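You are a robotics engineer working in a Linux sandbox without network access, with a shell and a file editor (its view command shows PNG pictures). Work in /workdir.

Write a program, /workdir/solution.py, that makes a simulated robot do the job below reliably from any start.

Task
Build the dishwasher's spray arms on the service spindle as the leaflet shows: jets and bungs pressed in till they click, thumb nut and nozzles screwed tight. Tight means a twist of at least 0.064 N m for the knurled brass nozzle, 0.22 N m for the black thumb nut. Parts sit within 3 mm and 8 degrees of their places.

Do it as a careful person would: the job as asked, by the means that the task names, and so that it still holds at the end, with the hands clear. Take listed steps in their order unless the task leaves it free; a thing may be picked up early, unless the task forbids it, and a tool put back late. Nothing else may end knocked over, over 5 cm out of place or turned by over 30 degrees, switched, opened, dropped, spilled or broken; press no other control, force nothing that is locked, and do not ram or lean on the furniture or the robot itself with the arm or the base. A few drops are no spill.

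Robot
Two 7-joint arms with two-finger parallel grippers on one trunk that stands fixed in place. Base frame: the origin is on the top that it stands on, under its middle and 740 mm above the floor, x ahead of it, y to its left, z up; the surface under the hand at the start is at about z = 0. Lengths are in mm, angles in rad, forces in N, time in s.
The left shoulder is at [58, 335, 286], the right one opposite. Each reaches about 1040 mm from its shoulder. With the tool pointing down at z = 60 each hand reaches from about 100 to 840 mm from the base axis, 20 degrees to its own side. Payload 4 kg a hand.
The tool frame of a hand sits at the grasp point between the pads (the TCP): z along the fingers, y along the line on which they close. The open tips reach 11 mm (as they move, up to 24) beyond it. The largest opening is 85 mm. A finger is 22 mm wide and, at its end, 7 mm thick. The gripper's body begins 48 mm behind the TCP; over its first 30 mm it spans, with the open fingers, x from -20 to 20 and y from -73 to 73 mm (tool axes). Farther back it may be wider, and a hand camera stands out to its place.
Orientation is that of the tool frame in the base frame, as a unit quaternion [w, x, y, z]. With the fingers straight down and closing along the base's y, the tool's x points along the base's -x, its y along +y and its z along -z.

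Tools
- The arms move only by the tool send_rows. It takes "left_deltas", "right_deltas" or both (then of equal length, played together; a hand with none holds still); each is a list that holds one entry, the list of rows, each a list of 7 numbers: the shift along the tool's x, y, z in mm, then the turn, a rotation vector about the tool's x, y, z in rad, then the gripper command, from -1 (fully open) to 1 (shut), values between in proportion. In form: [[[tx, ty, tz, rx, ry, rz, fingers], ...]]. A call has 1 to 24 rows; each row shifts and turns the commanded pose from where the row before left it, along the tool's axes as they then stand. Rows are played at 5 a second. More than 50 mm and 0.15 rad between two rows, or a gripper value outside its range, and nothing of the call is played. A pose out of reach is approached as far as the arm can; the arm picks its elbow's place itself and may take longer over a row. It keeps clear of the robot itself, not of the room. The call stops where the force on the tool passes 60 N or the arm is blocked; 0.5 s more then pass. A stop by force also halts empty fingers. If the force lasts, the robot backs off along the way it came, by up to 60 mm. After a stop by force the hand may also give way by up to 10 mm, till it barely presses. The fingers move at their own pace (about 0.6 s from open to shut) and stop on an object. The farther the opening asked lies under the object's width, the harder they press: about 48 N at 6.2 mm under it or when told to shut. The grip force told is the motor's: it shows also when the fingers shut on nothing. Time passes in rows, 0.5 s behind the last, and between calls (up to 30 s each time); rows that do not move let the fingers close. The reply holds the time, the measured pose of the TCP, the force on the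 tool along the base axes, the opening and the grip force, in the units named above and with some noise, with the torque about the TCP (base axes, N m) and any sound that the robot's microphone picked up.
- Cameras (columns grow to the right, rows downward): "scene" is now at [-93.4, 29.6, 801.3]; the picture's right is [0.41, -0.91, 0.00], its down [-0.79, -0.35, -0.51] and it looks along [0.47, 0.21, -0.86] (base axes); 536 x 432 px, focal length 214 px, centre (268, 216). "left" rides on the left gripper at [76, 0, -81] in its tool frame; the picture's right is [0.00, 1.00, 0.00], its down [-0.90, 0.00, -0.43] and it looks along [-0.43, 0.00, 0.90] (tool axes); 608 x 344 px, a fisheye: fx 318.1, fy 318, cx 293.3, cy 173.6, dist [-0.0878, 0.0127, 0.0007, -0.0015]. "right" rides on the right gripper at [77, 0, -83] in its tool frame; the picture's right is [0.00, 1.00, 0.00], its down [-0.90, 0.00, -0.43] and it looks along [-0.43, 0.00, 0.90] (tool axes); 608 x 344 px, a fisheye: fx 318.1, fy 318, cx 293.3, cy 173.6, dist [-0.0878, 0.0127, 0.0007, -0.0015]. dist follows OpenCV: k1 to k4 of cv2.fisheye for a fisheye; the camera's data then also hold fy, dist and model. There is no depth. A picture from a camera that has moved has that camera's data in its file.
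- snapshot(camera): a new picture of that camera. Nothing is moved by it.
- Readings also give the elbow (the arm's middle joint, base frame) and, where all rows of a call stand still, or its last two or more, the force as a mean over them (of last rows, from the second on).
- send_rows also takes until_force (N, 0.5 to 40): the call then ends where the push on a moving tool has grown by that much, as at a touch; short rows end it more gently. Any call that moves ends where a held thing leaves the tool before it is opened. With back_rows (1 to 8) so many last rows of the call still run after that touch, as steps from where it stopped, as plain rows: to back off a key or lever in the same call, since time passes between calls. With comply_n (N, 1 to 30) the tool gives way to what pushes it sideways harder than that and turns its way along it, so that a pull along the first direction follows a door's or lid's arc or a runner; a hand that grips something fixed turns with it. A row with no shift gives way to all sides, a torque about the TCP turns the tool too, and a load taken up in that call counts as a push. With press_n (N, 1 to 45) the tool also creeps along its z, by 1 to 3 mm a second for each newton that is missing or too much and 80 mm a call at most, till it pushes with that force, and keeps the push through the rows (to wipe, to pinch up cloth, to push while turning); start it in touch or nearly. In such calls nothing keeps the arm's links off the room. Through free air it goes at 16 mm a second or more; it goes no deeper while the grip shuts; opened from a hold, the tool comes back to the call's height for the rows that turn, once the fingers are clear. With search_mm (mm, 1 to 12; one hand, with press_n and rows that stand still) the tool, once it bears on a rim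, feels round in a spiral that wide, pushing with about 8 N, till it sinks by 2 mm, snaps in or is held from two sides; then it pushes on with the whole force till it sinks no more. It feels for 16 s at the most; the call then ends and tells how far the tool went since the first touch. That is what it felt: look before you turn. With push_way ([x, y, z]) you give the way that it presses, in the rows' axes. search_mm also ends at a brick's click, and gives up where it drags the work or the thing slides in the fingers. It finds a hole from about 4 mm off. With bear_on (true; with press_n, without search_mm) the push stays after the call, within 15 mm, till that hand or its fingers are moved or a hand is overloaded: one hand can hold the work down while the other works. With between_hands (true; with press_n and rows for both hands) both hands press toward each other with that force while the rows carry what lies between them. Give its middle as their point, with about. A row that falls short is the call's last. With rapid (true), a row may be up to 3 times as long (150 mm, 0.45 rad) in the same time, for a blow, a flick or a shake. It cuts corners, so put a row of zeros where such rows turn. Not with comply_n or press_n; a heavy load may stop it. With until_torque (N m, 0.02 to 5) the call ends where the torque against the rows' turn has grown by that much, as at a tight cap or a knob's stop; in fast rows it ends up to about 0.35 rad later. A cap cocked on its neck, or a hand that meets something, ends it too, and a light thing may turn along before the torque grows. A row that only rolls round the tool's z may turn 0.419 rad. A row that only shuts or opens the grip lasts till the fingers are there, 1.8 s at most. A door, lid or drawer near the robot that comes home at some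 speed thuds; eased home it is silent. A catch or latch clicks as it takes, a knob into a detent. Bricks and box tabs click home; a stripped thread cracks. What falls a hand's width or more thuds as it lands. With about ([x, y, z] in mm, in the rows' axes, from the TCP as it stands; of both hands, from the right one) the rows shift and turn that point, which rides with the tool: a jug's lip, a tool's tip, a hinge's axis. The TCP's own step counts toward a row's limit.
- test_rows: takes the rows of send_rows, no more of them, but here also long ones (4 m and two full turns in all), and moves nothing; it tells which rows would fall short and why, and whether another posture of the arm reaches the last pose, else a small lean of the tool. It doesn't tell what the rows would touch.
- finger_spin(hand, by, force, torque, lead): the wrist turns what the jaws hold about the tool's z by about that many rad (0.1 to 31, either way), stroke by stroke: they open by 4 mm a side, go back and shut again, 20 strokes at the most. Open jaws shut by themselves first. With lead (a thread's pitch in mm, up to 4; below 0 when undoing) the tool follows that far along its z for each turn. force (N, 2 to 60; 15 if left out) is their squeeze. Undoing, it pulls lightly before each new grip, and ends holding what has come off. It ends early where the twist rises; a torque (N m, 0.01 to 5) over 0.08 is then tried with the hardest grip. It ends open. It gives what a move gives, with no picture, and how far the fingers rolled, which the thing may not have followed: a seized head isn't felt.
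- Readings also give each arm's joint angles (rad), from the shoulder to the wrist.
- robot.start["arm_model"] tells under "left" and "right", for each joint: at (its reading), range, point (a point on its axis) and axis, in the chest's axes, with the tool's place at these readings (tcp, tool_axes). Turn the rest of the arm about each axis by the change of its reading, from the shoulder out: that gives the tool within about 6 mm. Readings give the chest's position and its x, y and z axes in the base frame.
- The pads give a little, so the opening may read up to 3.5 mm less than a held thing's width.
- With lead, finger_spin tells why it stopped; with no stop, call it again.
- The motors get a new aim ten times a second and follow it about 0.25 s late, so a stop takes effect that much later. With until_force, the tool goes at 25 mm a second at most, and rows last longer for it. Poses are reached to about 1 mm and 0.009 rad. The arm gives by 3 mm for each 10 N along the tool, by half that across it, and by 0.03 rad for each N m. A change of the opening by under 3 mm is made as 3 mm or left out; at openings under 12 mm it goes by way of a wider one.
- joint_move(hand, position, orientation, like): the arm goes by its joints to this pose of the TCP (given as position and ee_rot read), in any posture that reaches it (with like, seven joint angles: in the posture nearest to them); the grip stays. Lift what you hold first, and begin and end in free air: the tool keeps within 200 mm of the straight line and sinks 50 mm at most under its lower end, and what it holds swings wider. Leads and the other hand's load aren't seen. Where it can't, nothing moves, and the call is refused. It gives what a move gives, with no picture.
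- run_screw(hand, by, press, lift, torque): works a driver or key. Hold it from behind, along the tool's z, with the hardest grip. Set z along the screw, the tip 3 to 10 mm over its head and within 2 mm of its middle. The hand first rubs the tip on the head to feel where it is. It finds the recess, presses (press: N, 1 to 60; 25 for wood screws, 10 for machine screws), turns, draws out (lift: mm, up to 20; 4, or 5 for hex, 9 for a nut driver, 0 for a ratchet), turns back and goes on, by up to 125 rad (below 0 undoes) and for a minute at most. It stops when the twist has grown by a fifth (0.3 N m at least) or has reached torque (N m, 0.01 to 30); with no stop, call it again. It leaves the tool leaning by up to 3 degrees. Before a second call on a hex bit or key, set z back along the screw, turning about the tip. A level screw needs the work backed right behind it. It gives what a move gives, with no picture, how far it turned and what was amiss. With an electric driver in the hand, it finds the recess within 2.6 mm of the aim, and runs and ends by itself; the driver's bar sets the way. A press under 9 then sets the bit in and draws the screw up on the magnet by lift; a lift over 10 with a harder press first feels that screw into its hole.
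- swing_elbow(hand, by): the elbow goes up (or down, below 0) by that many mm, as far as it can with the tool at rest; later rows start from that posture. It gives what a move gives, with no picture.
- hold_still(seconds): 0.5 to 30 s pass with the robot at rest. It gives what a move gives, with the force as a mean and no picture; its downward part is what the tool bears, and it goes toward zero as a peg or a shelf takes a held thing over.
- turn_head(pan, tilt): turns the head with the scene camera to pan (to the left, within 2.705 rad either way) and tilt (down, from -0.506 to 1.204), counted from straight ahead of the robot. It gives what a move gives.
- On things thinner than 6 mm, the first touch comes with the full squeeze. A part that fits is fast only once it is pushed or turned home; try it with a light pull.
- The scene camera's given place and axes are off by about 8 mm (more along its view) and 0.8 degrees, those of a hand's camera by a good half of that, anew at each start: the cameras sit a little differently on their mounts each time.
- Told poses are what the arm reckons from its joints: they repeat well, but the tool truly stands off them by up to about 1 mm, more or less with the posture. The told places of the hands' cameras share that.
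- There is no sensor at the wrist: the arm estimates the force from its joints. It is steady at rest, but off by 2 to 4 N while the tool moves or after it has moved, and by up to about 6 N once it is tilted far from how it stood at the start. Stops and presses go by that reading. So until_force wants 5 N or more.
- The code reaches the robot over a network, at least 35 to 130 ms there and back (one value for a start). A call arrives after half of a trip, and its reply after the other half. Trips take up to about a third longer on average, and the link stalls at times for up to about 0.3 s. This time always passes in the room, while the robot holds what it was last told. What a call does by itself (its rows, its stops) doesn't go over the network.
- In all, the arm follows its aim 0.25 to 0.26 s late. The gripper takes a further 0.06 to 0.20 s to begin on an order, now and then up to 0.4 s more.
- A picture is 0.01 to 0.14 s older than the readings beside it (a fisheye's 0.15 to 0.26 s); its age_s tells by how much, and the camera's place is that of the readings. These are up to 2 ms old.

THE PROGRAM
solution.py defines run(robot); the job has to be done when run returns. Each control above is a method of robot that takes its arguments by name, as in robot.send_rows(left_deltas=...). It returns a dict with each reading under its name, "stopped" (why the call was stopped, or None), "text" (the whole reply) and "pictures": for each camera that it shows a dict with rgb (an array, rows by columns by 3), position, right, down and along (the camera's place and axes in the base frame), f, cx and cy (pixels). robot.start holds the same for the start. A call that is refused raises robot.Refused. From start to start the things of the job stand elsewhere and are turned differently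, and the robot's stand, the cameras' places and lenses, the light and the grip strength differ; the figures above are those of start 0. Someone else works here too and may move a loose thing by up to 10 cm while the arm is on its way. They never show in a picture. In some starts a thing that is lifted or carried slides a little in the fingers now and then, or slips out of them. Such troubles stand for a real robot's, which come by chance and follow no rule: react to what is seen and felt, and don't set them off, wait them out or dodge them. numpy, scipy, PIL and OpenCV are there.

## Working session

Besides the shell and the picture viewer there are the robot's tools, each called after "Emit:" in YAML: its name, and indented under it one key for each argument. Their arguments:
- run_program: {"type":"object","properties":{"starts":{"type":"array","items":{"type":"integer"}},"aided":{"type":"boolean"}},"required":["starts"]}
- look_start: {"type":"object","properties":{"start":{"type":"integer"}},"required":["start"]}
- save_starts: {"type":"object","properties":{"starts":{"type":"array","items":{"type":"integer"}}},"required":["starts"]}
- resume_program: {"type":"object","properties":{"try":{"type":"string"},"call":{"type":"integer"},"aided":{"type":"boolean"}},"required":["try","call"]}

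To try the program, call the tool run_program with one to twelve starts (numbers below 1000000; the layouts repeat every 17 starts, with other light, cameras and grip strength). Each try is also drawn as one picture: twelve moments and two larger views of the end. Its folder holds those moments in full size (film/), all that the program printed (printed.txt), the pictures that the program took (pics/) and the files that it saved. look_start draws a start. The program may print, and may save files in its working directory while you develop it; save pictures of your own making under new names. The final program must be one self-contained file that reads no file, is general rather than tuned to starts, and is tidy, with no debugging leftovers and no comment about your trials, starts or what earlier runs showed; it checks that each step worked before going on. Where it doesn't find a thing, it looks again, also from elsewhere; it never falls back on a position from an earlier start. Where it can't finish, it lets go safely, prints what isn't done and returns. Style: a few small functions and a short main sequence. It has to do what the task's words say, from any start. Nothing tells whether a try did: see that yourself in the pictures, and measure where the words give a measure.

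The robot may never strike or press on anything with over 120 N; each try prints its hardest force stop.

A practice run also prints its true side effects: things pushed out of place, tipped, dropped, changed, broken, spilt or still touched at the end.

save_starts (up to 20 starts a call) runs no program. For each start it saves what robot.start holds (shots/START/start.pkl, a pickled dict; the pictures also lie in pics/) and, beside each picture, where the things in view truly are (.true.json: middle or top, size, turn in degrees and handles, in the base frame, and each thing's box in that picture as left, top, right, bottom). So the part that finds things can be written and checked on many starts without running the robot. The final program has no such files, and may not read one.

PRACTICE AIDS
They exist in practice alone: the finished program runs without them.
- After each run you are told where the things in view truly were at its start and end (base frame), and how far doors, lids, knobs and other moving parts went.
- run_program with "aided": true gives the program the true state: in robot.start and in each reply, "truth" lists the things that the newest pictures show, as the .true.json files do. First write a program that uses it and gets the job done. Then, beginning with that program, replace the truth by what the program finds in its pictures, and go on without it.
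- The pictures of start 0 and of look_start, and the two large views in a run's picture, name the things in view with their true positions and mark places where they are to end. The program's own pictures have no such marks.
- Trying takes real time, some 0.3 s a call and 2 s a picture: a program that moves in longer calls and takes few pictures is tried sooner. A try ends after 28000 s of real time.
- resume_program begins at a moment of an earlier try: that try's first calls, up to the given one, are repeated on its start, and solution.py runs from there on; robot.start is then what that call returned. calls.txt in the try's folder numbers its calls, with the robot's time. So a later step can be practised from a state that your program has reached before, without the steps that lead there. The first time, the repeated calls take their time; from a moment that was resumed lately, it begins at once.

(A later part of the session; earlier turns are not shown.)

```bash
cd /workdir; cat src/f_plan.py src/g_look.py
```

```text
# ---------------------------------------------------------------- planning

TRAVEL = 155    # the height of the finger tips on their way from one place to the next
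HOVER = 45      # how far above a grip the hand looks at the thing
SKIM = 1.3      # the finger tips' distance from what a thing lies on


@dataclass
class Grip:
    pose: np.ndarray    # of the tool in the thing's frame
    width: float
    cost: float = 0
    entry: float = 0    # how far the hand comes in from the side, to reach under something

    @property
    def free_foot(self):
        """How far the thing's foot stands out below the fingers."""
        return apply(self.pose, [[x, 0, reach(self.width)] for x in (-PAD, PAD)])[:, 2].min()


@dataclass
class Descent:
    """How an arm brings its hand straight down to a pose."""
    arm: Arm
    pose: np.ndarray
    top: np.ndarray
    joints: np.ndarray
    opening: float
    cost: float
    aside: np.ndarray   # from the pose to where the hand comes down


def cheapest(options):
    return min(filter(None, options), key=lambda option: option.cost, default=None)


def pinch(width, tilt, x, z):
    """The tool leaning by tilt from z towards x, with the lower corner of the finger tips at (x, z)."""
    return shift(x, 0, z) @ turn("y", tilt) @ DOWN @ shift(PAD, 0, -reach(width))


def aliases(kind, pose):
    """The poses in which a thing looks the same."""
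    if abs(pose[2, 2]) > 0.5:
        return [pose @ turn("z", a) for a in range(0, 360, 10 if kind.round else 180)]
    return [pose] if len(kind.pieces) > 1 else [pose, pose @ shift(z=kind.height) @ turn("x", 180)]


def building_grips(kind, pose):
    """Grips that leave a part's foot free."""
    width, flip = kind.width, turn("z", 180)
    if not kind.round:
        return [Grip(pinch(width, tilt, x + PAD, kind.hold), width, abs(x) / 60 + abs(tilt) / 40)
                for tilt, x in product((0, 20, 35), (-70, -40, -25, 25, 40, 70))]
    if pose[2, 2] > 0.5:
        return [Grip(pinch(width, 0, PAD, kind.hold), width)] + [
            Grip(pinch(width, tilt, x, kind.hold) @ side, width, tilt / 50)
            for (tilt, x), side in product(((18, 7), (32, 4), (45, 3)), (np.eye(4), flip))]
    if pose[2, 2] > -0.5:
        return [Grip(pinch(width, tilt, 2 * PAD * np.cos(np.radians(tilt)) - width / 2 + SKIM, z), width, 0.5 * (z < 8))
                for tilt, z in ((58, 5.5), (65, 5.5), (69, 8.5), (74, 8.5), (80, 8.5))]
    return []


def moving_grips(kind, pose):
    """Grips that only serve to take a thing somewhere else."""
    sides = np.eye(4), turn("z", 180)
    if pose[2, 2] < -0.5:
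        return [Grip(pinch(kind.width, 135, SKIM - kind.width / 2, kind.height - 17) @ side, kind.width) for side in sides]
    if pose[2, 2] > 0.5:
        return building_grips(kind, pose)
    corners, grips = np.vstack(kind.pieces), []
    leans = (0, 11), (0, 16), (10, 9), (15, 16), (20, 6), (30, 4), (40, 2), (55, 0), (68, -2), (78, -3)
    for a, (tilt, x), side in product(range(0, 360, 15), leans, sides):
        ground = shift(-kind.width / 2, 0, 0.55 * kind.height) @ turn("y", 90) @ turn("z", a)
        across = apply(inv(ground), corners)[:, 1]
        width = np.ptp(across)
        for roll in (0, 12, -12) if tilt < 20 else (0,):
            axle = ground @ shift(0, across.min() + width / 2, kind.width / 2) @ turn("x", roll)
            grips.append(Grip(axle @ pinch(width, tilt, x, SKIM + abs(roll) / 3 - kind.width / 2) @ side, width,
                              tilt / 50 + (x > PAD) / 2 + abs(roll) / 10 + 1.5 * (a % 90 > 0) + 0.7 * (a % 180 > 0),
                              entry=50 * (tilt > 50)))
    return grips


def descent(scene, arm, pose, grip, thing=None, near=None):
    """How an arm gets its fingers round a thing for a grip at a pose, in a posture near some joint angles, or None."""
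    near = arm.joints if near is None else near
    gap, aside = partial(scene.gap, skip=thing), unit(pose[:3, 2] * [-1, -1, 0]) * grip.entry
    foot = shift(*aside) @ pose
    top = shift(z=max(TRAVEL - apply(pose, UP * reach(grip.width))[2], 60)) @ foot
    way = [top, shift(z=HOVER) @ foot, pose]
    if not np.isfinite(arm.posture(way, near)[1]):
        return None
    for spare in (14, 7) if grip.width else (0,):
        hand = hand_balls(round(grip.width + spare))
        if gap(carried([shift(*aside * i / 5) @ pose for i in range(5 if grip.entry else 1)], hand)) < 0.2:
            continue
        room = gap(carried([shift(z=h) @ foot for h in (4, 12, 25, 45, 70, 100)], hand))
        if room > (4 if spare > 7 else 1.2):
            joints, effort = arm.posture(way, near, gap)
            cost = grip.cost + effort + 0.4 * max(5 - room, 0) + 0.4 * (spare == 7) + scene.whim()
            return None if joints is None else Descent(arm, pose, top, joints, grip.width + spare, cost, aside)
    return None


def descent_to(scene, arm, grip, kind, pose, thing=None, near=None):
    """The best descent that puts a grip on a thing at a pose."""
    return cheapest(descent(scene, arm, alias @ grip.pose, grip, thing, near) for alias in aliases(kind, pose))


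@dataclass
class Carry:
    thing: Thing
    grip: Grip
    take: Descent
    leave: Descent

    @property
    def cost(self):
        return self.take.cost + self.leave.cost + 0.7 * self.take.arm.parked


def seatings(scene, seat, attitude):
    """For a part that stands or lies so: the grips with which it can be seated, each with its descent."""
    options = [(grip, descent_to(scene, arm, grip, seat.kind, seat.pose(scene.stand, seat.lowest(grip))))
               for arm, grip in product(scene.ready, building_grips(seat.kind, attitude))]
    return sorted((option for option in options if option[1]), key=lambda option: option[1].cost)


def best_carry(scene, thing, pose, options):
    """The best way to take a thing from a pose to its seat, or None."""
    best = None
    for grip, leave in options:
        if best is None or leave.cost + grip.cost < best.cost:
            take = descent_to(scene, leave.arm, grip, thing.kind, pose, thing, leave.joints)
            best = cheapest([best, take and Carry(thing, grip, take, leave)])
    return best


def plan_building(scene, seat, things):
    """The best way to take one of some things straight to a seat, or None."""
    attitudes = {round(thing.pose[2, 2]): thing.pose for thing in things}
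    options = {up: seatings(scene, seat, pose) for up, pose in attitudes.items()}
    return cheapest(best_carry(scene, thing, thing.pose, options[round(thing.pose[2, 2])]) for thing in things)


def free_poses(scene, arm, thing, attitude):
    """For one roomy place on the bench after another, the poses in which a thing could be left there."""
    kind, y = thing.kind, scene.stand.middle[1]
    x_half, y_half = np.array([kind.span, kind.span if kind.round else kind.width / 2]) + 40
    footprint = fill((-x_half, x_half), (-y_half, y_half), (3, 19), 8)
    places = np.array([(x, y + dy, 0) for x in range(180, 521, 30) for dy in range(-390, 391, 30)])
    effort = (np.abs(np.linalg.norm((places - arm.shoulder)[:, :2], axis=1) - 430)
              + 0.4 * np.linalg.norm(places - thing.middle, axis=1))
    for place in places[effort.argsort()]:
        grounds = [shift(*place) @ turn("z", a) for a in range(0, 360, 360 if kind.round and attitude[2, 2] > 0.5 else 30)]
        poses = [ground @ attitude for ground in grounds if scene.gap(carried(ground, footprint), thing) > 2]
        if poses:
            yield poses


def plan_leaving(scene, take, thing, grip, seat):
    """The best descent that leaves a thing on the free bench, such that it can be taken from there to a seat."""
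    attitude = np.eye(4) if thing.pose[2, 2] > 0.5 else lying(thing.kind, 0, 0, 0, 0)
    options = seatings(scene, seat, attitude)
    for poses in islice(free_poses(scene, take.arm, thing, attitude), 0, 90, 3):
        leaves = []
        for pose in poses:
            leave = descent_to(scene, take.arm, grip, thing.kind, pose, thing, take.joints)
            onward = leave and best_carry(scene, thing, pose, options)
            if onward:
                leave.cost += onward.cost
                leaves.append(leave)
        if leaves:
            return cheapest(leaves)
    return None


def plan_moving(scene, thing, seat):
    """A way to move a thing to where it is easier to take, or None."""
    takes = []
    for grip in sorted(moving_grips(thing.kind, thing.pose), key=lambda grip: grip.cost):
        if len(takes) > 3 and grip.cost > min(cost for cost, _, _ in takes):
            break
        for arm in scene.ready:
            take = descent_to(scene, arm, grip, thing.kind, thing.pose, thing)
            if take:
                takes.append((take.cost + 0.7 * arm.parked, grip, take))
    for _, grip, take in sorted(takes, key=lambda option: option[0])[:4]:
        leave = plan_leaving(scene, take, thing, replace(grip, entry=0), seat)
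        if leave:
            return Carry(thing, grip, take, leave)
    return None


# ---------------------------------------------------------------- looking

OVERVIEW = [(340, 380, 0), (300, 700, 45), (560, 640, 30), (640, 330, 0), (580, 40, -20), (330, 60, -45)]
STOCK = {BIG_BLOCK: 1, SMALL_BLOCK: 1, WASH_ARM: 1, RINSE_ARM: 1, JET: 6, BUNG: 2, NOZZLE: 2, RING: 1, SLEEVE: 1, NUT: 1}


def look(arm):
    time.sleep(0.3)     # pictures lag behind the arm
    return View(arm, arm.robot.snapshot(camera=arm.side)["pictures"][arm.side])


def camera_over(point, height, side, lean=0):
    """Tool poses from which the hand's camera sees a point from a side, from above or leaning down to it."""
    over = shift(*point[:2]) @ turn("z", side) @ turn("y", lean) @ shift(z=height)
    return [over @ turn("y", tilt) @ shift(45) @ CAMERA_AHEAD for tilt in (0, -15, 15)]


def overview(scene, arm):
    """Pictures of the bench before one arm, from above all that may stand on it."""
    views, mirror = [], np.sign(arm.shoulder[1])
    for x, y, a in OVERVIEW:
        if not scene.stand or abs(y * mirror - scene.stand.middle[1]) < 600:
            if scene.visit(arm, [shift(x, y * mirror, TALLEST + 55) @ turn("z", a * mirror) @ CAMERA_AHEAD]):
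                views.append(look(arm))
    return views


def find_stand(scene, views):
    for spot in spots(PLATE, plan_of(PLATE, views), 0.6):
        pose, score = identify(PLATE, views, spot, [])
        if score > 0.3:
            ahead = heading(pose[:, 0]) + 180 * (pose[0, 0] < 0)
            scene.stand = Thing(PLATE, shift(*pose[:2, 3]) @ turn("z", ahead), loose=False)
            return scene.things.append(scene.stand)


def calibrate(scene, arm, views):
    """Looks at the stand from all sides to learn how the camera sits on the hand; returns the pictures that can be trusted."""
    stand, close = scene.stand, []
    out = unit((stand.middle - arm.shoulder) * [1, 1, 0])
    for side, height in ((135, 190), (45, 230), (-45, 190), (-135, 230)):
        if any(scene.visit(arm, camera_over(stand.middle - out * back, height, heading(out) + side)) for back in (0, 90, 170)):
            close.append(look(arm))
    if len(close) < 3:
        return []
    shares = {view: view.share(PLATE.colour) for view in views + close}
    pose = fit(PLATE, stand.pose, shares, (12, 8, 5, 3, 2, 1.5, 1.5), 0.02 if scene.ready else 50, 0.01, 0.01, arm)
    if match(PLATE, pose, shares) < 0.5:
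        return []
    stand.pose = pose
    scene.ready.append(arm)
    return views + close


def in_work_area(scene, middle, far, x, y):
    """Tells whether a place near a point belongs to this job, rather than to the next one or to the leaflet."""
    i, j = np.round((np.array([x, y]) - CORNER[:2]) / CELL).astype(int)
    return np.hypot(x - middle[0], y - middle[1]) < far and abs(y - scene.stand.middle[1]) < 520 and scene.heights[i, j] < 100


def survey(scene):
    """Finds the stand, the parts, and what else is in the way."""
    views = []
    for arm in scene.arms:
        arm.nudge(UP * max(TALLEST + 55 - arm.pose[2, 3], 0), 40)
    for arm in scene.arms:
        if not scene.stand or np.linalg.norm((scene.stand.middle - arm.shoulder)[:2]) < 830:
            scene.use(arm)
            wide = overview(scene, arm)
            if not scene.stand:
                find_stand(scene, wide)
            if scene.stand:
                scene.set_clutter(clutter(views + wide, scene.things))
                views += calibrate(scene, arm, wide)
    if not scene.ready:
        raise Setback("the stand is not to be seen")
    scene.set_clutter(clutter(views, scene.things))
    for view in views:
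        view.hide(scene.fixtures)
    for kind, count in STOCK.items():
        scene.things += detect(kind, count, views, scene.things, partial(in_work_area, scene, scene.stand.middle, np.inf))
    scene.set_clutter(clutter(views, scene.things))
    for kind, count in STOCK.items():
        if kind.hold:
            scene.lost += [Thing(kind, scene.stand.pose)] * (count - sum(thing.kind is kind for thing in scene.things))


def glance(scene, point, side, lean):
    """A picture of a place on the bench, by whichever arm gets there."""
    for arm in sorted(scene.ready, key=lambda arm: np.linalg.norm(point - arm.shoulder) + 300 * arm.parked):
        out = unit((point - arm.shoulder) * [1, 1, 0])
        scene.use(arm)
        arm.asked = FULL
        for height, along in product((200, 280), (0, 90, -90, 170)):
            if scene.visit(arm, camera_over(point + out * along, height, side + (0 if lean else heading(out)), lean)):
                arm.fingers(FULL)
                view = look(arm)
                view.hide(scene.fixtures)
                return [view]
    return []


def seek(scene, kind, near):
    """Looks for one more thing of a kind: near a place, under the spray arms, and all over the bench."""
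    looks = [(np.array([x, scene.stand.middle[1] + y, 0]), (60, -60), 0) for x in (210, 450) for y in range(-400, 401, 200)]
    looks += [(apply(scene.stand.pose @ SPINDLE, [0, y, 0]), (155, 205), 40) for y in (70, -70)]
    for place, sides, lean in [(near * [1, 1, 0], (60, -60), 0), *sorted(looks, key=lambda item: np.linalg.norm(item[0] - near))]:
        views = [view for side in sides for view in glance(scene, place, side + 10 * scene.whim(), lean)]
        for middle, far in (near, 15), (place, 110 if lean else 190):
            for thing in detect(kind, 1, views, scene.things, partial(in_work_area, scene, middle, far)):
                thing.sure = np.linalg.norm(thing.middle - near) < 3
                scene.things.append(thing)
                return scene.set_clutter(scene.heights * ~covered(thing))
    raise Setback(f"a {kind.name} is not to be found")


def close_look(scene, arm, thing):
    """Mends a thing's pose by a picture from just above it; returns the move that the hand's aim needs."""
    kind, before, view = thing.kind, thing.pose, look(arm)
    view.hide(scene.fixtures)
    close = {view: view.share(kind.colour)}
    if len(edges(view, close[view], kind, before, 1)[0]) < 20:
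        return np.eye(4)
    pose = fit(kind, before, close, (6, 4, 2, 1.5))
    there = match(kind, pose, close) > 0.45
    thing.views = (*thing.views, view)
    if there and not kind.round:
        pose = fit(kind, pose, clearest(thing.views, kind.colour, thing.middle, 6), (6, 3, 1.5))
        there = np.linalg.norm((pose - before)[:3, 3]) < 3
    elif there:
        other, score = identify(kind, thing.views, (*apply(pose, kind.middle)[:2], 0), scene.things)
        tilt, better = tilt_between(kind, other, pose), score - match(kind, pose, clearest(thing.views, kind.colour, thing.middle))
        if len(thing.views) > 1 and (tilt > 150 and abs(pose[2, 2]) < 0.5 or tilt > 15 and better > 0.03):
            thing.pose = other
            raise Setback(f"the {kind.name} lies otherwise")
        spin = Rotation.align_vectors([pose[:3, 2]], [before[:3, 2]])[0].as_matrix()
        pose = frame(apply(pose, kind.middle), spin) @ shift(*-thing.middle) @ before
    if there:
        thing.pose = pose
    elif not thing.sure:
        thing.gone = True
        raise Setback(f"the {kind.name} is no longer there")
    return thing.pose @ inv(before)


def has_slid(arm):
    """Tells by a picture whether a small coloured part has slid along the finger pads."""
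    view, kind = look(arm), arm.load.kind
    share, slides, steps = ramp(view.share(kind.colour), 0, 0.3), np.arange(-12, 13), np.arange(-14, 15, 2)
    scores = np.zeros(len(slides))
    for i, slide in enumerate(slides):
        points, pixels, ways = outline(view, kind, arm.pose @ shift(slide) @ inv(arm.grip))
        between = np.abs(apply(inv(arm.pose), points)[:, 1]) < kind.width / 4
        scores[i] = np.mean(-np.sign(steps) * sample(share, pixels[between, None] + ways[between, None] * steps[:, None]))
    return scores.max() > scores[np.abs(slides) <= 3].max() + 0.05


def tilt_between(kind, a, b):
    tilt = angle(a[:3, 2], b[:3, 2])
    return tilt if len(kind.pieces) > 1 else min(tilt, 180 - tilt)
```

```bash
cd /workdir; cat src/h_steps.py; cat dev.py; cat mk.sh build.sh lg.sh vw.py tmp/sc.py off.py
```

```text
# ---------------------------------------------------------------- handling

def come_over(scene, way, height):
    """Brings the hand to a height above the end of a descent."""
    scene.use(way.arm)
    scene.travel(way.arm, way.top, way.joints)
    if not way.arm.load:
        way.arm.asked = way.opening
    if not way.arm.glide(shift(*way.aside + UP * height) @ way.pose, 25):
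        raise Setback("something is in the hand's way")


def rise(arm):
    """Takes the hand up into free air, the way that it came."""
    if arm.aside.any():
        aside, arm.aside = arm.aside, np.zeros(3)
        arm.nudge(aside + UP * 2, 5)
    tips = apply(arm.pose, UP * reach(arm.opening))[2]
    if tips < TRAVEL - 5:
        arm.nudge(UP * 12, 6)
        arm.nudge(UP * max(TRAVEL - tips - 12, 0), 25)


def reach_round(arm, pose, aside):
    """Brings the open fingers round a thing; tells whether they got there."""
    if arm.lower(shift(*aside) @ pose) > 3:
        return False
    if arm.reply["stopped"]:
        arm.nudge(UP)
    if aside.any():
        arm.aside = aside
        arm.glide(pose, 4, until_force=8)
    return np.linalg.norm((arm.pose - pose)[:3, 3]) < 5


def take(scene, carry):
    way, thing = carry.take, carry.thing
    arm = way.arm
    come_over(scene, way, HOVER)
    pose = close_look(scene, arm, thing) @ way.pose
    if np.linalg.norm((pose - way.pose)[:3, 3]) > 6:
        raise Setback(f"the {thing.kind.name} has shifted")
    thing.views, thing.sure, thing.gone = (), False, True
    arm.glide(shift(*way.aside + UP * (thing.kind.height + 6)) @ pose, 15)
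    if not reach_round(arm, pose, way.aside):
        raise Setback(f"the fingers do not get round the {thing.kind.name}")
    if not arm.close_on(carry.grip.width, 0.8 * min(thing.kind.width, carry.grip.width)):
        arm.fingers(way.opening)
        raise Setback(f"the fingers missed the {thing.kind.name}")
    if not thing.kind.round:
        arm.fingers(0)
    arm.load, arm.grip, arm.held, arm.origin = thing, carry.grip.pose, arm.opening, way
    thing.gone = False
    rise(arm)


def let_go(arm, opening):
    if arm.load:
        arm.unload()
    arm.fingers(opening)
    rise(arm)


def put_down(scene, leave):
    """Leaves the held thing on the bench."""
    arm, thing = leave.arm, leave.arm.load
    come_over(scene, leave, 18)
    pose = shift(*leave.aside) @ leave.pose
    arm.lower(shift(z=-1) @ pose)
    let_go(arm, leave.opening)
    thing.pose = pose @ inv(arm.grip)


def feel_in(arm):
    """Feels for the hole that the held part bears beside; tells whether it went in."""
    return "sank" in (arm.press(12, search_mm=7)["stopped"] or "")


def wiggle(arm):
    """Turns a spray arm to and fro on the spindle; tells whether it dropped between the stand's cheeks."""
    pivot, height = apply(inv(arm.grip), [0, 0, 0]), arm.pose[2, 3]
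    for degrees in (1, -2, 3.5, -5):
        rows = [[0, 0, 0, *np.radians(degrees) / 8 * arm.pose[2, :3]]] * 8
        arm.press(6, rows, about=pivot.tolist())
        if height - arm.pose[2, 3] > 3:
            return True
    return False


def work_down(arm, seat, goal, depth):
    """Lowers the held part to a goal so deep below the rim, feeling its way wherever it catches."""
    above, limit = arm.lower(shift(z=-2) @ goal) - 2, min(depth - 4, 5)
    while above > limit:
        found = feel_in(arm) or (not seat.kind.round and 5 < arm.pose[2, 3] - goal[2, 3] < 18 and wiggle(arm))
        before, above = above, arm.lower(shift(z=goal[2, 3] - 2 - arm.pose[2, 3]) @ arm.pose) - 2
        limit = min(depth - (0 if found else 3), 5)
        if above > max(limit, before - 5):
            raise Setback(f"the {seat.kind.name} does not go down")


def bring_in(scene, carry, seat):
    """Takes the held part onto the spindle or into its hole."""
    arm, depth = carry.leave.arm, seat.rim - seat.lowest(carry.grip)
    come_over(scene, carry.leave, depth + 10)
    if (seat.x or seat.y) and seat.slides < 2 and has_slid(arm):
        seat.slides += 1
        raise Setback(f"the {seat.kind.name} has slid in the fingers")
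    arm.fingers(0)
    work_down(arm, seat, carry.leave.pose, depth)


def fell_in(carry):
    """Feels whether a part that slipped out right over its seat has landed there."""
    way, width = carry.leave, carry.grip.width
    arm = way.arm
    if not carry.thing.gone or np.linalg.norm((arm.pose - way.pose)[:2, 3]) > 10:
        return False
    arm.fingers(way.opening)
    there = arm.glide(shift(z=arm.pose[2, 3] - way.pose[2, 3]) @ way.pose) and arm.lower(way.pose) < 3
    there = there and arm.close_on(width, width - 2.5)
    arm.fingers(way.opening)
    return there


def insert(scene, carry, seat):
    """Leaves the held part on the spindle or in its hole."""
    seat.clicks, seat.turned = scene.clicks, 0
    try:
        bring_in(scene, carry, seat)
    except Setback:
        if not fell_in(carry):
            raise
    seat.part, carry.thing.loose, carry.thing.gone = carry.thing, False, False
    let_go(carry.leave.arm, carry.leave.opening)
    seat.part.pose = seat.pose(scene.stand, seat.rest)


def descent_on(scene, seat, grips, sweep=0):
    """The best descent on a seated part; with sweep, the hand needs room to turn by so much either way."""
    ways = [descent(scene, arm, alias @ grip.pose, grip, seat.part)
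            for arm, grip, alias in product(scene.ready, grips, aliases(seat.kind, seat.part.pose))]
    for way in filter(None, ways):
        way.cost += 0.7 * way.arm.parked
        swept = [way.pose @ turn("z", a) for a in np.linspace(-sweep, sweep, sweep // 8)]
        if sweep:
            way.cost += max(4 - scene.gap(carried(swept, hand_balls(round(way.opening))), seat.part), 0)
    if not any(ways):
        raise Setback(f"no hand gets at the {seat.kind.name}")
    return cheapest(ways)


def press_home(scene, seat):
    """Presses on a part's head with shut fingers till it clicks."""
    way = descent_on(scene, seat, [Grip(pinch(0, 0, PAD, seat.kind.height), 0)])
    arm = way.arm
    come_over(scene, way, 10)
    if abs(arm.lower(shift(z=-6) @ way.pose) - 5.5) > 4.5 and scene.clicks == seat.clicks:
        raise Misplaced(f"the {seat.kind.name} does not stand in its hole")
    for force in (25, 35, 45):
        if scene.clicks == seat.clicks or force == 25:
            arm.press(force, np.zeros((8, 6)))
    for _ in range(6):
        if scene.clicks == seat.clicks and arm.force[2] < 53:
            arm.nudge(arm.force * [0.1, 0.1, 0] - UP * 1.5, 0.8)
    rise(arm)
    if scene.clicks == seat.clicks:
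        raise Setback(f"the {seat.kind.name} does not click")


def screw_tight(scene, seat):
    """Turns a part down its thread till the twist rises."""
    kind = seat.kind
    way = descent_on(scene, seat, [Grip(pinch(kind.width, 0, PAD, kind.hold), kind.width)], 180)
    arm, whole = way.arm, 2 * np.pi * (seat.rest - seat.home) / seat.lead
    come_over(scene, way, kind.height + 4)
    if arm.lower(way.pose) > 3:
        raise Misplaced(f"the {kind.name} stands askew")
    arm.fingers(0)
    if abs(arm.opening - kind.width) > 3:
        arm.fingers(way.opening)
        raise Misplaced(f"the {kind.name} is not on its thread")
    tight, limit = False, seat.turned + 1.4 * whole
    for _ in range(8):
        if not tight and seat.turned < limit:
            reply = arm.do("finger_spin", hand=arm.side, by=25, force=15, lead=seat.lead, torque=seat.twist)
            seat.turned += reply["fingers rolled"]
            tight = "twist" in (reply["stopped"] or "") and reply["fingers rolled"] < 2
    arm.fingers(way.opening)
    rise(arm)
    if not tight or seat.turned < 0.7 * whole:
        raise Setback(f"the {kind.name} does not screw tight")


# ---------------------------------------------------------------- the job

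TRIES = 12


def move_aside(scene, things, seat):
    """Takes one of some things to the free bench, if need be from closer and closer to the clutter."""
    for margin, thing in product((CELL / 2, 0, -CELL / 2, -CELL), things):
        scene.margin = margin
        carry = plan_moving(scene, thing, seat)
        scene.margin = CELL / 2
        if carry:
            take(scene, carry)
            return put_down(scene, carry.leave)
    for thing in things:
        thing.gone = True
    raise Setback(f"no hand gets at the {seat.kind.name}")


def empty_hands(scene):
    """Lifts the hands into free air, and puts back what they hold."""
    for arm in scene.arms:
        rise(arm)
        if arm.load:
            thing = arm.load
            put_down(scene, arm.origin)
            thing.gone = True


def recover(scene):
    """Gets the hands empty and finds again what has gone astray."""
    empty_hands(scene)
    scene.lost += [thing for thing in scene.things if thing.gone]
    scene.things = [thing for thing in scene.things if not thing.gone]
    while scene.lost:
        seek(scene, scene.lost[0].kind, scene.lost[0].middle)
        scene.lost.pop(0)


def persist(scene, seat, step):
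    """Does a step, and after a setback tries it again."""
    for scene.setbacks in range(TRIES):
        try:
            recover(scene)
            return step(scene, seat)
        except Setback as setback:
            if isinstance(setback, Misplaced):
                seat.part.gone, seat.part = True, None
            note(scene, setback)
            if scene.setbacks == TRIES - 1:
                raise


def clear_stand(scene, seat):
    """Moves the parts of a kind off the stand, before the spray arms cover them."""
    for thing in list(scene.things):
        if thing.loose and thing.kind is seat.kind and scene.stand.inside(thing.middle) > 0:
            move_aside(scene, [thing], seat)


def fit_part(scene, seat):
    for _ in range(3):
        if seat.part is None:
            things = [thing for thing in scene.things if thing.loose and thing.kind is seat.kind]
            carry = plan_building(scene, seat, things)
            if carry:
                take(scene, carry)
                insert(scene, carry, seat)
            else:
                move_aside(scene, things, seat)
    if seat.part is None:
        raise Setback(f"the {seat.kind.name} cannot be brought to its place")
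    if seat.home < seat.rest:
        (screw_tight if seat.lead else press_home)(scene, seat)
    seat.part.pose = seat.pose(scene.stand, seat.home)


def note(scene, text):
    pass


def withdraw(scene):
    """Lets go of all and draws the hands back."""
    with suppress(Setback):
        empty_hands(scene)
    for arm in scene.arms:
        with suppress(Setback):
            if arm.load:
                arm.lower(shift(z=-arm.pose[2, 3]) @ arm.pose)
                let_go(arm, arm.opening + 14)
            scene.park(arm)


def run(robot):
    scene, todo = Scene([Arm(robot, "left"), Arm(robot, "right")]), leaflet()
    try:
        survey(scene)
        for seat in {seat.kind: seat for seat in todo}.values():
            persist(scene, seat, clear_stand)
        while todo:
            persist(scene, todo[0], fit_part)
            todo.pop(0)
    except Setback as setback:
        print(f"Stopped, as {setback}. Not done:", ", ".join(seat.kind.name for seat in todo))
    withdraw(scene)


# ======== development tail (logging only) ========
import pickle as _pk, traceback as _tb
np.set_printoptions(precision=1, suppress=True, linewidth=170)
_L = open('log.txt', 'w', buffering=1); _S = dict(t=0, n=0, views=[], truth=None)
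def _log(*a): print('%7.1f' % _S['t'], *a, file=_L)
def note(sc, text):
    _log('!! SETBACK', text); print('%.0f setback: %s' % (_S['t'], text))
    _pk.dump(dict(things=[(t.kind.name, t.pose, t.loose) for t in sc.things], H=sc.heights, joints=[a.joints for a in sc.arms], ready=[a.side for a in sc.ready]), open('scene%d.pkl' % _S['t'], 'wb'))
class _Proxy:
    def __init__(s, r): s._r = r; s.start = r.start; s.Refused = r.Refused
    def __getattr__(s, name):
        def call(**k):
            _S['n'] += 1
            try: o = getattr(s._r, name)(**k)
            except s.Refused as e: _log('   #%d' % _S['n'], name, 'REFUSED', e); raise
            _S['t'] = o.get('time', _S['t'])
            if name == 'snapshot': _S['truth'] = o.get('truth'); _S['pic'] = o['pictures'][k['camera']]; return o
            side = k.get('hand') or ('left' if 'left_deltas' in k else 'right')
            ex = ' | '.join(l for l in o['text'].split('\n') if not l.startswith(('left_', 'right_', 'chest', 'head', 'time')) and 'joints allow' not in l)
            ex = ex.replace("the force on the tool changed by as much as was asked; the commanded pose now lies on the row's line, as far along as the tool got", 'FORCE')
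            opts = {a: (np.round(b, 2).tolist() if not isinstance(b, str) else b) for a, b in k.items() if a not in ('hand', 'left_deltas', 'right_deltas', 'position', 'orientation', 'like', 'push_way')}
            _log('   #%d' % _S['n'], name[:5], side[0], opts or '', np.array(o[side + '_position']), 'F', np.array(o[side + '_force']), 'w', o[side + '_opening'], 'g%.0f' % o[side + '_grasp_force'], ex[:330])
            return o
        return call
def _true(kind, near):
    c = [t for t in _S['truth'] or [] if kind.name in t['name'] and 'leaf' not in t['name']]
    if not c: return ''
    t = min(c, key=lambda t: np.linalg.norm(np.array(t['centre']) - near))
    return 'TRUE err %s tilt %d yaw %d' % (near - t['centre'], t['tilt'], t['yaw'])
def _th(t): return '%s %s tilt %.0f hd %.1f' % (t.kind.name, t.middle, angle(t.pose[:3, 2], UP), heading(-t.pose[:3, 2] if t.kind.round else t.pose[:3, 0]))
def _wrap(name, before=None, after=None):
    f = globals()[name]
    def g(*a, **k):
        if before: _log(name, before(*a, **k))
        t = time.process_time(); r = f(*a, **k)
        if after: _log(name, '->', after(r, *a, **k), '(%.1fs)' % (time.process_time() - t))
        return r
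    globals()[name] = g
def _carry(c, *a): return c and '%s by %s tilt %.0f/%.0f grip %.1f cost %.1f/%.1f spare %.0f/%.0f to %s' % (_th(c.thing), c.take.arm.side, angle(c.take.pose[:3, 2], -UP), angle(c.leave.pose[:3, 2], -UP), c.grip.cost, c.take.cost, c.leave.cost, c.take.opening - c.grip.width, c.leave.opening - c.grip.width, c.leave.pose[:3, 3])
def _keep(v, arm):
    _S['views'].append(dict(side=arm.side, pic=dict(_S['pic']), pose=arm.pose, w=arm.opening, truth=_S['truth'], lens=arm.lens, time=_S['t'], n=_S['n'])); return 'view %d' % (len(_S['views']) - 1)
_wrap('look', after=_keep)
_wrap('plan_building', after=_carry); _wrap('plan_moving', after=_carry)
_wrap('survey', after=lambda r, sc: '\n' + '\n'.join('      ' + _th(t) for t in sc.things) + '\n' + str([(a.side, a.lens[:3, 3]) for a in sc.ready]))
_wrap('seek', lambda sc, k, near: (k.name, near), lambda r, sc, k, near: _th(sc.things[-1]) + ' ' + _true(k, sc.things[-1].middle))
_wrap('close_look', after=lambda r, sc, arm, t: '%s moved %s %s' % (_th(t), t.middle - apply(inv(r), t.middle), _true(t.kind, t.middle)))
_wrap('insert', lambda sc, c, s: (s.kind.name, s.x, s.y, c.leave.pose[:3, 3]))
for _n in ('press_home', 'screw_tight', 'fit_part'): _wrap(_n, lambda sc, s: (s.kind.name, s.x, s.y))
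_wrap('put_down', lambda sc, l: l.pose[:3, 3]); _wrap('wiggle', lambda *a: ''); _wrap('take', lambda sc, c: c.take.pose[:3, 3])
def _peek(arm, what):
    if _AIDED and arm.load:
        look(arm); _log('   in hand', what, _true(arm.load.kind, apply(arm.pose @ inv(arm.grip), arm.load.kind.middle)))
_come = come_over
def come_over(scene, way, height): _come(scene, way, height); _peek(way.arm, 'before descent')
_run = run
def run(robot):
    global _AIDED
    _AIDED = 'truth' in robot.start
    try: _run(_Proxy(robot))
    except Exception: _log(_tb.format_exc()); raise
    finally: _pk.dump(_S['views'], open('views.pkl', 'wb')); print('time %.0f, cpu %.0f' % (_S['t'], time.process_time()))
sh /workdir/build.sh; cat /workdir/sol.py /workdir/dev.py > /workdir/solution.py; python3 -m pyflakes /workdir/sol.py 2>/dev/null; python3 -c "import ast;ast.parse(open('/workdir/solution.py').read())"
cat /workdir/src/[a-z]_*.py > /workdir/sol.py
#!/bin/sh
# lg.sh run from to : compact log between two times
awk -v a=$2 -v b=$3 '$1+0>=a && $1+0<=b' runs/$1/log.txt | grep -v 'look -> view' | sed -e 's/send_ //' -e "s/{'until_force': 8}/uf/" -e 's/stopped in row [0-9]* ([a-z]* hand)://' -e 's/  */ /g' -e 's/\[ /[/g' | cut -c1-${4:-230}
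# vw.py run t0 t1 [kind]: views between two times
import sys; from off import *
def views(run,t0,t1):
    raw=pickle.load(open(f'runs/{run}/views.pkl','rb')); L={r['side']:r['lens'] for r in raw}; out=[]
    arms={k:Stub(k) for k in L}
    for r in raw:
        if t0<=r['time']<=t1:
            a=arms[r['side']]; a.lens=L[r['side']]; a.pose=r['pose']; a.opening=r['w']; v=View(a,r['pic']); v.rgb=r['pic']['rgb']; v.truth=r['truth']; v.tool=r['pose']; v.t=r['time']; out.append(v)
    return out
if __name__=='__main__':
    ims=[]; a=sys.argv[1:]
    for i in range(0,len(a),3): ims+=[v.rgb for v in views(a[i],float(a[i+1]),float(a[i+2]))]
    sheet(ims,min(len(ims),3),1 if len(ims)<3 else .8)
import sys; sys.path.insert(0,'/workdir'); sys.path.insert(0,'/workdir/tmp')
from off import *
from p1 import park,setq,R
K={k.name:k for k in(PLATE,BIG_BLOCK,SMALL_BLOCK,WASH_ARM,RINSE_ARM,JET,BUNG,NOZZLE,RING,SLEEVE,NUT)}
def scene(run,t):
    d=pickle.load(open(f'runs/{run}/scene{t}.pkl','rb'))
    arms=[Arm(R,'left'),Arm(R,'right')]; sc=Scene(arms); sc.things=[Thing(K[n],p,l) for n,p,l in d['things']]; sc.stand=sc.things[0]; sc.set_clutter(d['H']); sc.ready=[a for a in arms if a.side in d['ready']]
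    for a,q in zip(arms,d['joints']): setq(a,q)
    return sc
def why(sc,arm,q):
    out={}
    hand = ROUGH if arm.load is None else np.vstack([ROUGH, carried(inv(arm.grip), arm.load.kind.balls)])
    for nm,B in(('hand',carried(arm.forward(q)[2],hand).reshape(-1,4)),('link',arm.link_balls(q).reshape(-1,4))):
        room = ndimage.map_coordinates(sc.room, (B[:, :3] - CORNER).T / CELL, order=1, mode="nearest")
        out[nm]=dict(clutter=round((room-B[:,3]).min()),robot=round(clearance(B,ROBOT)),things=round(clearance(B,[s for t in sc.things if t is not arm.load for s in t.solids])),other=round(clearance(B,[s for o in sc.arms if o is not arm for s in o.solids()])))
    return out
# offline helpers
import os; os.system('sh /workdir/build.sh')
from sol import *
import pickle,glob,time
from mv import sheet
np.set_printoptions(precision=2,suppress=True,linewidth=170)
class Stub:
    def __init__(s,side): s.side=side; s.lens=np.eye(4)
def load(f):
    raw=pickle.load(open(f,'rb')); arms={k:Stub(k) for k in('left','right')}; V=[]; T={}
    for r in raw:
        a=arms[r['side']]; a.pose=r['pose']; a.opening=r['w']; v=View(a,r['pic']); v.rgb=r['pic']['rgb']; V.append(v)
        v.tag=r.get('tag'); v.t=r.get('t'); v.truth=r['truth']
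        for t in r['truth'] or []: T[(t['name'],*t['centre'])]=t
    return V,arms,list(T.values())
def draw(v,things,im=None,s=1):
    im=cv2.resize(v.rgb if im is None else im,None,fx=s,fy=s,interpolation=cv2.INTER_CUBIC).copy()
    for k,p in things:
        _,px,w=outline(v,k,p)
        for (u,x),d in zip(px,w):
            cv2.circle(im,(int(((u+.5)*s-.5)*16),int(((x+.5)*s-.5)*16)),8,(255,0,255),-1,cv2.LINE_AA,4)
    return im
def crop(v,things,pt,r=40,s=4,im=None):
    big=draw(v,things,im,s); u,w=((v.project(np.array([pt],float))[0]+.5)*s).astype(int); big=cv2.copyMakeBorder(big,*[r*s*3]*4,0)
    u=np.clip(u,-r*s,big.shape[1]-7*r*s); w=np.clip(w,-r*s,big.shape[0]-7*r*s)
    return big[w+2*r*s:w+4*r*s,u+2*r*s:u+4*r*s]
def cmp(th,T):
    c=[t for t in T if th.kind.name in t['name']]
    m=th.middle; tilt=angle(th.pose[:3,2],UP); hd=heading(-th.pose[:3,2]) if th.kind.round else heading(th.pose[:3,0])
    s='%-14s %s tilt %3.0f hd %4.0f'%(th.kind.name,m.round(1),tilt,hd)
    if c:
        t=min(c,key=lambda t:np.linalg.norm(t['centre']-m)); s+='  err %s tilt %d yaw %d'%((m-t['centre']).round(1),t['tilt'],t['yaw'])
    return s
STARTS=(17,18,20,21,23,26,28,32)
```

```bash
cd /workdir; ls runs/033_start48 runs/033_start48/film; cat runs/033_start48/printed.txt; sed -n 1,200p runs/033_start48/log.txt | grep -v 'look -> view' | cut -c1-200 | sed -n 15,90p
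```

```text
runs/033_start48:
calls.txt
film
film.png
log.txt
pics
printed.txt
scene1151.pkl
scene1178.pkl
scene120.pkl
scene1392.pkl
scene183.pkl
scene222.pkl
scene283.pkl
scene367.pkl
scene477.pkl
scene667.pkl
scene874.pkl
scene923.pkl
solution.py
views.pkl

runs/033_start48/film:
00_0s.png
01_41s.png
02_76s.png
03_137s.png
04_221s.png
05_316s.png
06_442s.png
07_624s.png
08_833s.png
09_1031s.png
10_1218s.png
11_1399s.png
120 setback: the bearing ring slipped
184 setback: the bearing ring is no longer there
223 setback: the bearing ring is no longer there
284 setback: the fingers missed the bearing ring
368 setback: the bearing ring is no longer there
477 setback: the bearing ring is no longer there
668 setback: the bearing ring is no longer there
875 setback: a bearing ring is not to be found
924 setback: the bearing ring is no longer there
1151 setback: a bearing ring is not to be found
1179 setback: the bearing ring is no longer there
1393 setback: a bearing ring is not to be found
Stopped, as a bearing ring is not to be found. Not done: bearing ring, wash arm, jet, jet, jet, jet, jet, jet, bung, bung, spacer sleeve, rinse arm, thumb nut, nozzle, nozzle
time 1399, cpu 91
   60.1    #25 joint l  [239.7 699.9 339.6] F [ 1.4 -2.  -1.9] w 85.2 g0 
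   62.4    #26 joint r  [ 548.1 -472.1  346.7] F [ 0.4 -0.8 -0.1] w 85.2 g0 
   64.6    #27 joint r  [579.5 -39.6 330.7] F [ 1.4 -1.3  0.9] w 85.2 g0 
   68.0    #29 joint r  [329.5 -59.7 330. ] F [ 1.3 -0.4 -1.8] w 85.2 g0 
   75.8    #31 joint r  [283.5 319.6 178.5] F [ 1.6 -1.1  0.7] w 85.2 g0 
   80.7    #33 joint r  [276.6 302.2 241.1] F [ 0.7  1.4 -0.1] w 85.2 g0 
   86.5    #35 joint r  [335.1 279.8 190.4] F [-0.3 -1.2  0.5] w 85.2 g0 
   91.8    #37 joint r  [340.5 296.8 218.4] F [ 2.8  0.4 -0.6] w 85.2 g0 
   91.8 survey -> 
      stand [356.1 420.3   4. ] tilt 0 hd -0.0
      big block [288.9 675.8   6.9] tilt 0 hd 0.2
      small block [405.1 196.2   7.1] tilt 0 hd 0.3
      wash arm [256.  340.4  10.6] tilt 0 hd 86.7
      rinse arm [195.4 144.4   6.8] tilt 0 hd 3.0
      jet [126.9 684.4   8.1] tilt 90 hd 165.4
      jet [459.5 679.4   8.1] tilt 90 hd 71.4
      jet [286.6 781.1   8. ] tilt 90 hd -95.2
      jet [277.8 827.    8. ] tilt 90 hd -131.9
      jet [177.3 430.7   8. ] tilt 90 hd 113.6
      jet [ 60.  468.1   8. ] tilt 90 hd -114.8
      bung [433.9 737.4  11. ] tilt 0 hd 6.3
      bung [457.7 502.3  11. ] tilt 0 hd 115.2
      nozzle [134.  217.    9.4] tilt 90 hd -60.8
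      nozzle [431.1  45.2   9.4] tilt 90 hd 1.6
      bearing ring [323.1 217.4   4.5] tilt 0 hd -31.0
      spacer sleeve [154.2 379.2  15. ] tilt 0 hd 81.2
      thumb nut [459.3 284.5   9. ] tilt 0 hd 11.1
[('left', array([4.2, 3.4, 0.6])), ('right', array([ 1.6, -1.6,  1.4]))] (14.2s)
   91.8 fit_part ('bearing ring', 0, 0)
   91.8 plan_building -> bearing ring [323.1 217.4   4.5] tilt 0 hd -31.0 by right tilt 32/32 grip 0.6 cost 0.9/1.0 spare 14/14 to [337.4 413.5  54.9] (1.5s)
   91.8 take [327.5 212.   26.9]
  108.7    #39 joint r  [327.7 211.9 174.8] F [2.1 2.  0.7] w 85.2 g0 
  110.3    #40 send_ r  [327.2 212.4  71.2] F [1. 1. 0.] w 48.0 g0 
  110.3 close_look -> bearing ring [322.7 215.9   4.5] tilt 0 hd 39.3 moved [-0.4 -1.5 -0. ]  (0.1s)
  111.7    #42 send_ r  [326.7 210.6  42.4] F [3.2 1.3 1.1] w 48.0 g0 
  113.1    #43 send_ r {'until_force': 8} [327.1 211.   27. ] F [2.4 2.3 1.2] w 48.0 g0 
  114.0    #44 send_ r  [327.1 211.   27.2] F [2.4 2.2 1.4] w 34.0 g17 
  115.4    #45 send_ r  [327.1 210.7  38.9] F [ 2.3  1.4 -2.4] w 34.0 g17 
  117.2    #46 send_ r  [327.  210.5 175.3] F [ 1.3  1.7 -1.5] w 34.0 g16 
  117.2 insert ('bearing ring', 0, 0, array([337.4, 413.5,  54.9]))
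  120.3    #47 joint r  [349.4 354.8 162.8] F [ 2.   2.7 -0.4] w 30.5 g0 heard: thud | stopped (right hand): the held thing left the tool; the commanded pose is now the measured one
  120.3 !! SETBACK the bearing ring slipped
  121.4    #48 send_ r  [350.3 354.2 175. ] F [ 1.9  1.8 -0.8] w 30.5 g0 
  122.2    #49 send_ r  [350.4 354.1 174.8] F [ 1.9  2.  -0.8] w 30.5 g0 
  122.2 seek ('bearing ring', array([349.1, 361.7, 140.4]))
  123.5    #50 joint r  [351.2 352.  256.3] F [ 1.8  1.  -0.4] w 30.5 g0 
  126.8    #51 joint r  [ 647.1 -290.3  340.7] F [ 0.9  0.5 -0.9] w 30.5 g0 
  130.1    #52 joint r  [ 240.  -700.5  420. ] F [ 2.2 -0.8 -1.5] w 30.5 g0 
  131.6    #53 joint r  [ 240.3 -699.8  340.2] F [ 1.3  0.  -0.4] w 30.5 g0 
  137.4    #54 joint l  [366.5 401.5 188. ] F [-0.1  0.7 -1.1] w 85.2 g0 
  138.3    #55 send_ l  [366.6 401.7 188.2] F [-0.2  0.8 -1. ] w 85.2 g0 
  143.2    #57 joint l  [374.8 326.5 188.2] F [-1.1  1.5 -0.7] w 85.2 g0 
  143.9    #58 send_ l  [374.7 326.5 188.1] F [-1.   1.6 -0.5] w 85.2 g0 
  150.1    #60 joint l  [227.7 450.  195.3] F [-2.  -0.3 -1.5] w 85.2 g0 
  150.9    #61 send_ l  [227.8 450.  195.3] F [-2.1 -0.1 -1.2] w 85.2 g0 
  156.7    #63 joint l  [240.  700.4 339.8] F [-1.4 -1.2 -1.4] w 85.2 g0 
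  161.4    #64 joint l  [462.9 462.  188. ] F [-2.2  0.1 -2.2] w 85.2 g0 
  162.2    #65 send_ l  [462.9 462.1 188. ] F [-2.3  0.1 -2.1] w 85.2 g0 
  167.6    #67 joint l  [480.1 388.5 188.5] F [-2.   0.8 -1.2] w 85.2 g0 
  168.3    #68 send_ l  [480.1 388.6 188.4] F [-2.   0.9 -1.3] w 85.2 g0 
  168.3 seek -> bearing ring [559.4 285.6  17. ] tilt 90 hd 165.4  (1.1s)
  168.3 fit_part ('bearing ring', 0, 0)
  168.3 plan_building -> None (0.7s)
  168.3 plan_moving -> None (3.5s)
  168.3 plan_moving -> bearing ring [559.4 285.6  17. ] tilt 90 hd 165.4 by left tilt 15/15 grip 3.0 cost 4.1/5.0 spare 7/14 to [507.  139.   27.5] (3.9s)
  168.3 take [559.5 273.9  27.5]
  178.6    #70 joint l  [480.7 389.9 269.3] F [ 1.  -1.  -1.9] w 85.2 g0 
  180.7    #71 joint l  [559.6 274.  257.8] F [-0.7  0.9 -0.4] w 85.2 g0 
  182.1    #72 joint l  [559.3 273.5 177.7] F [-1.4 -0.1 -0.4] w 85.2 g0 
  183.6    #73 send_ l  [559.9 273.8  73.7] F [-0.3  0.2  0.2] w 24.8 g0 
  183.6 !! SETBACK the bearing ring is no longer there
  185.0    #75 send_ l  [559.8 273.8  85.3] F [-1.3 -0.7 -1.3] w 24.8 g0 
  186.4    #76 send_ l  [559.3 274.5 178. ] F [-0.2  0.3 -1. ] w 24.8 g0 
  186.4 seek ('bearing ring', array([559.4, 285.6,  17. ]))
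  187.8    #77 joint l  [559.7 275.8 257.7] F [ 1.1 -0.2 -0.5] w 24.8 g0 
  195.8    #78 joint l  [492.9 330.7 292. ] F [-0.4 -0.4  0.2] w 24.8 g0 
```

View /workdir/runs/033_start48/film.png

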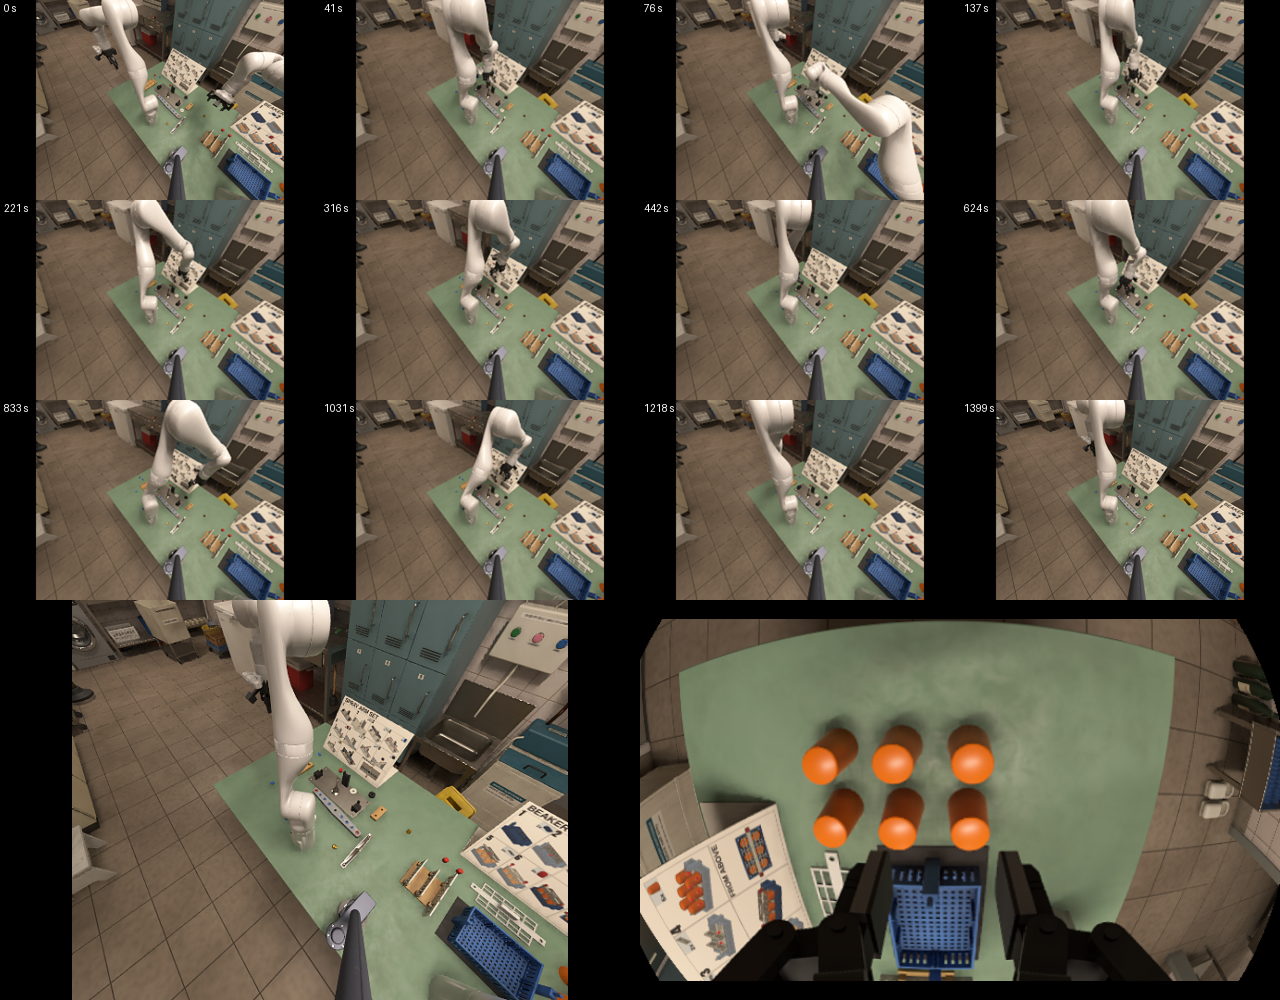

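```bash
cd /workdir; python3 vw.py 033_start48 130 170; grep -n "seek ->" runs/033_start48/log.txt
```

```text
97:  168.3 seek -> bearing ring [559.4 285.6  17. ] tilt 90 hd 165.4  (1.1s)
120:  206.6 seek -> bearing ring [509.9 402.5  17. ] tilt 90 hd 178.1  (0.4s)
145:  252.8 seek -> bearing ring [509.4 401.2  15.4] tilt 100 hd 176.1  (0.6s)
189:  351.6 seek -> bearing ring [522.1 313.3  17. ] tilt 90 hd -178.9  (1.0s)
231:  456.7 seek -> bearing ring [529.7 298.7  17.5] tilt 105 hd -118.8  (1.4s)
317:  655.0 seek -> bearing ring [306.6 576.3  16.7] tilt 100 hd -90.4  (3.3s)
419:  909.5 seek -> bearing ring [293.3 505.7  25.7] tilt 81 hd -178.3  (0.7s)
525: 1172.8 seek -> bearing ring [302.1 571.4  24.9] tilt 80 hd -91.7  (0.4s)
```

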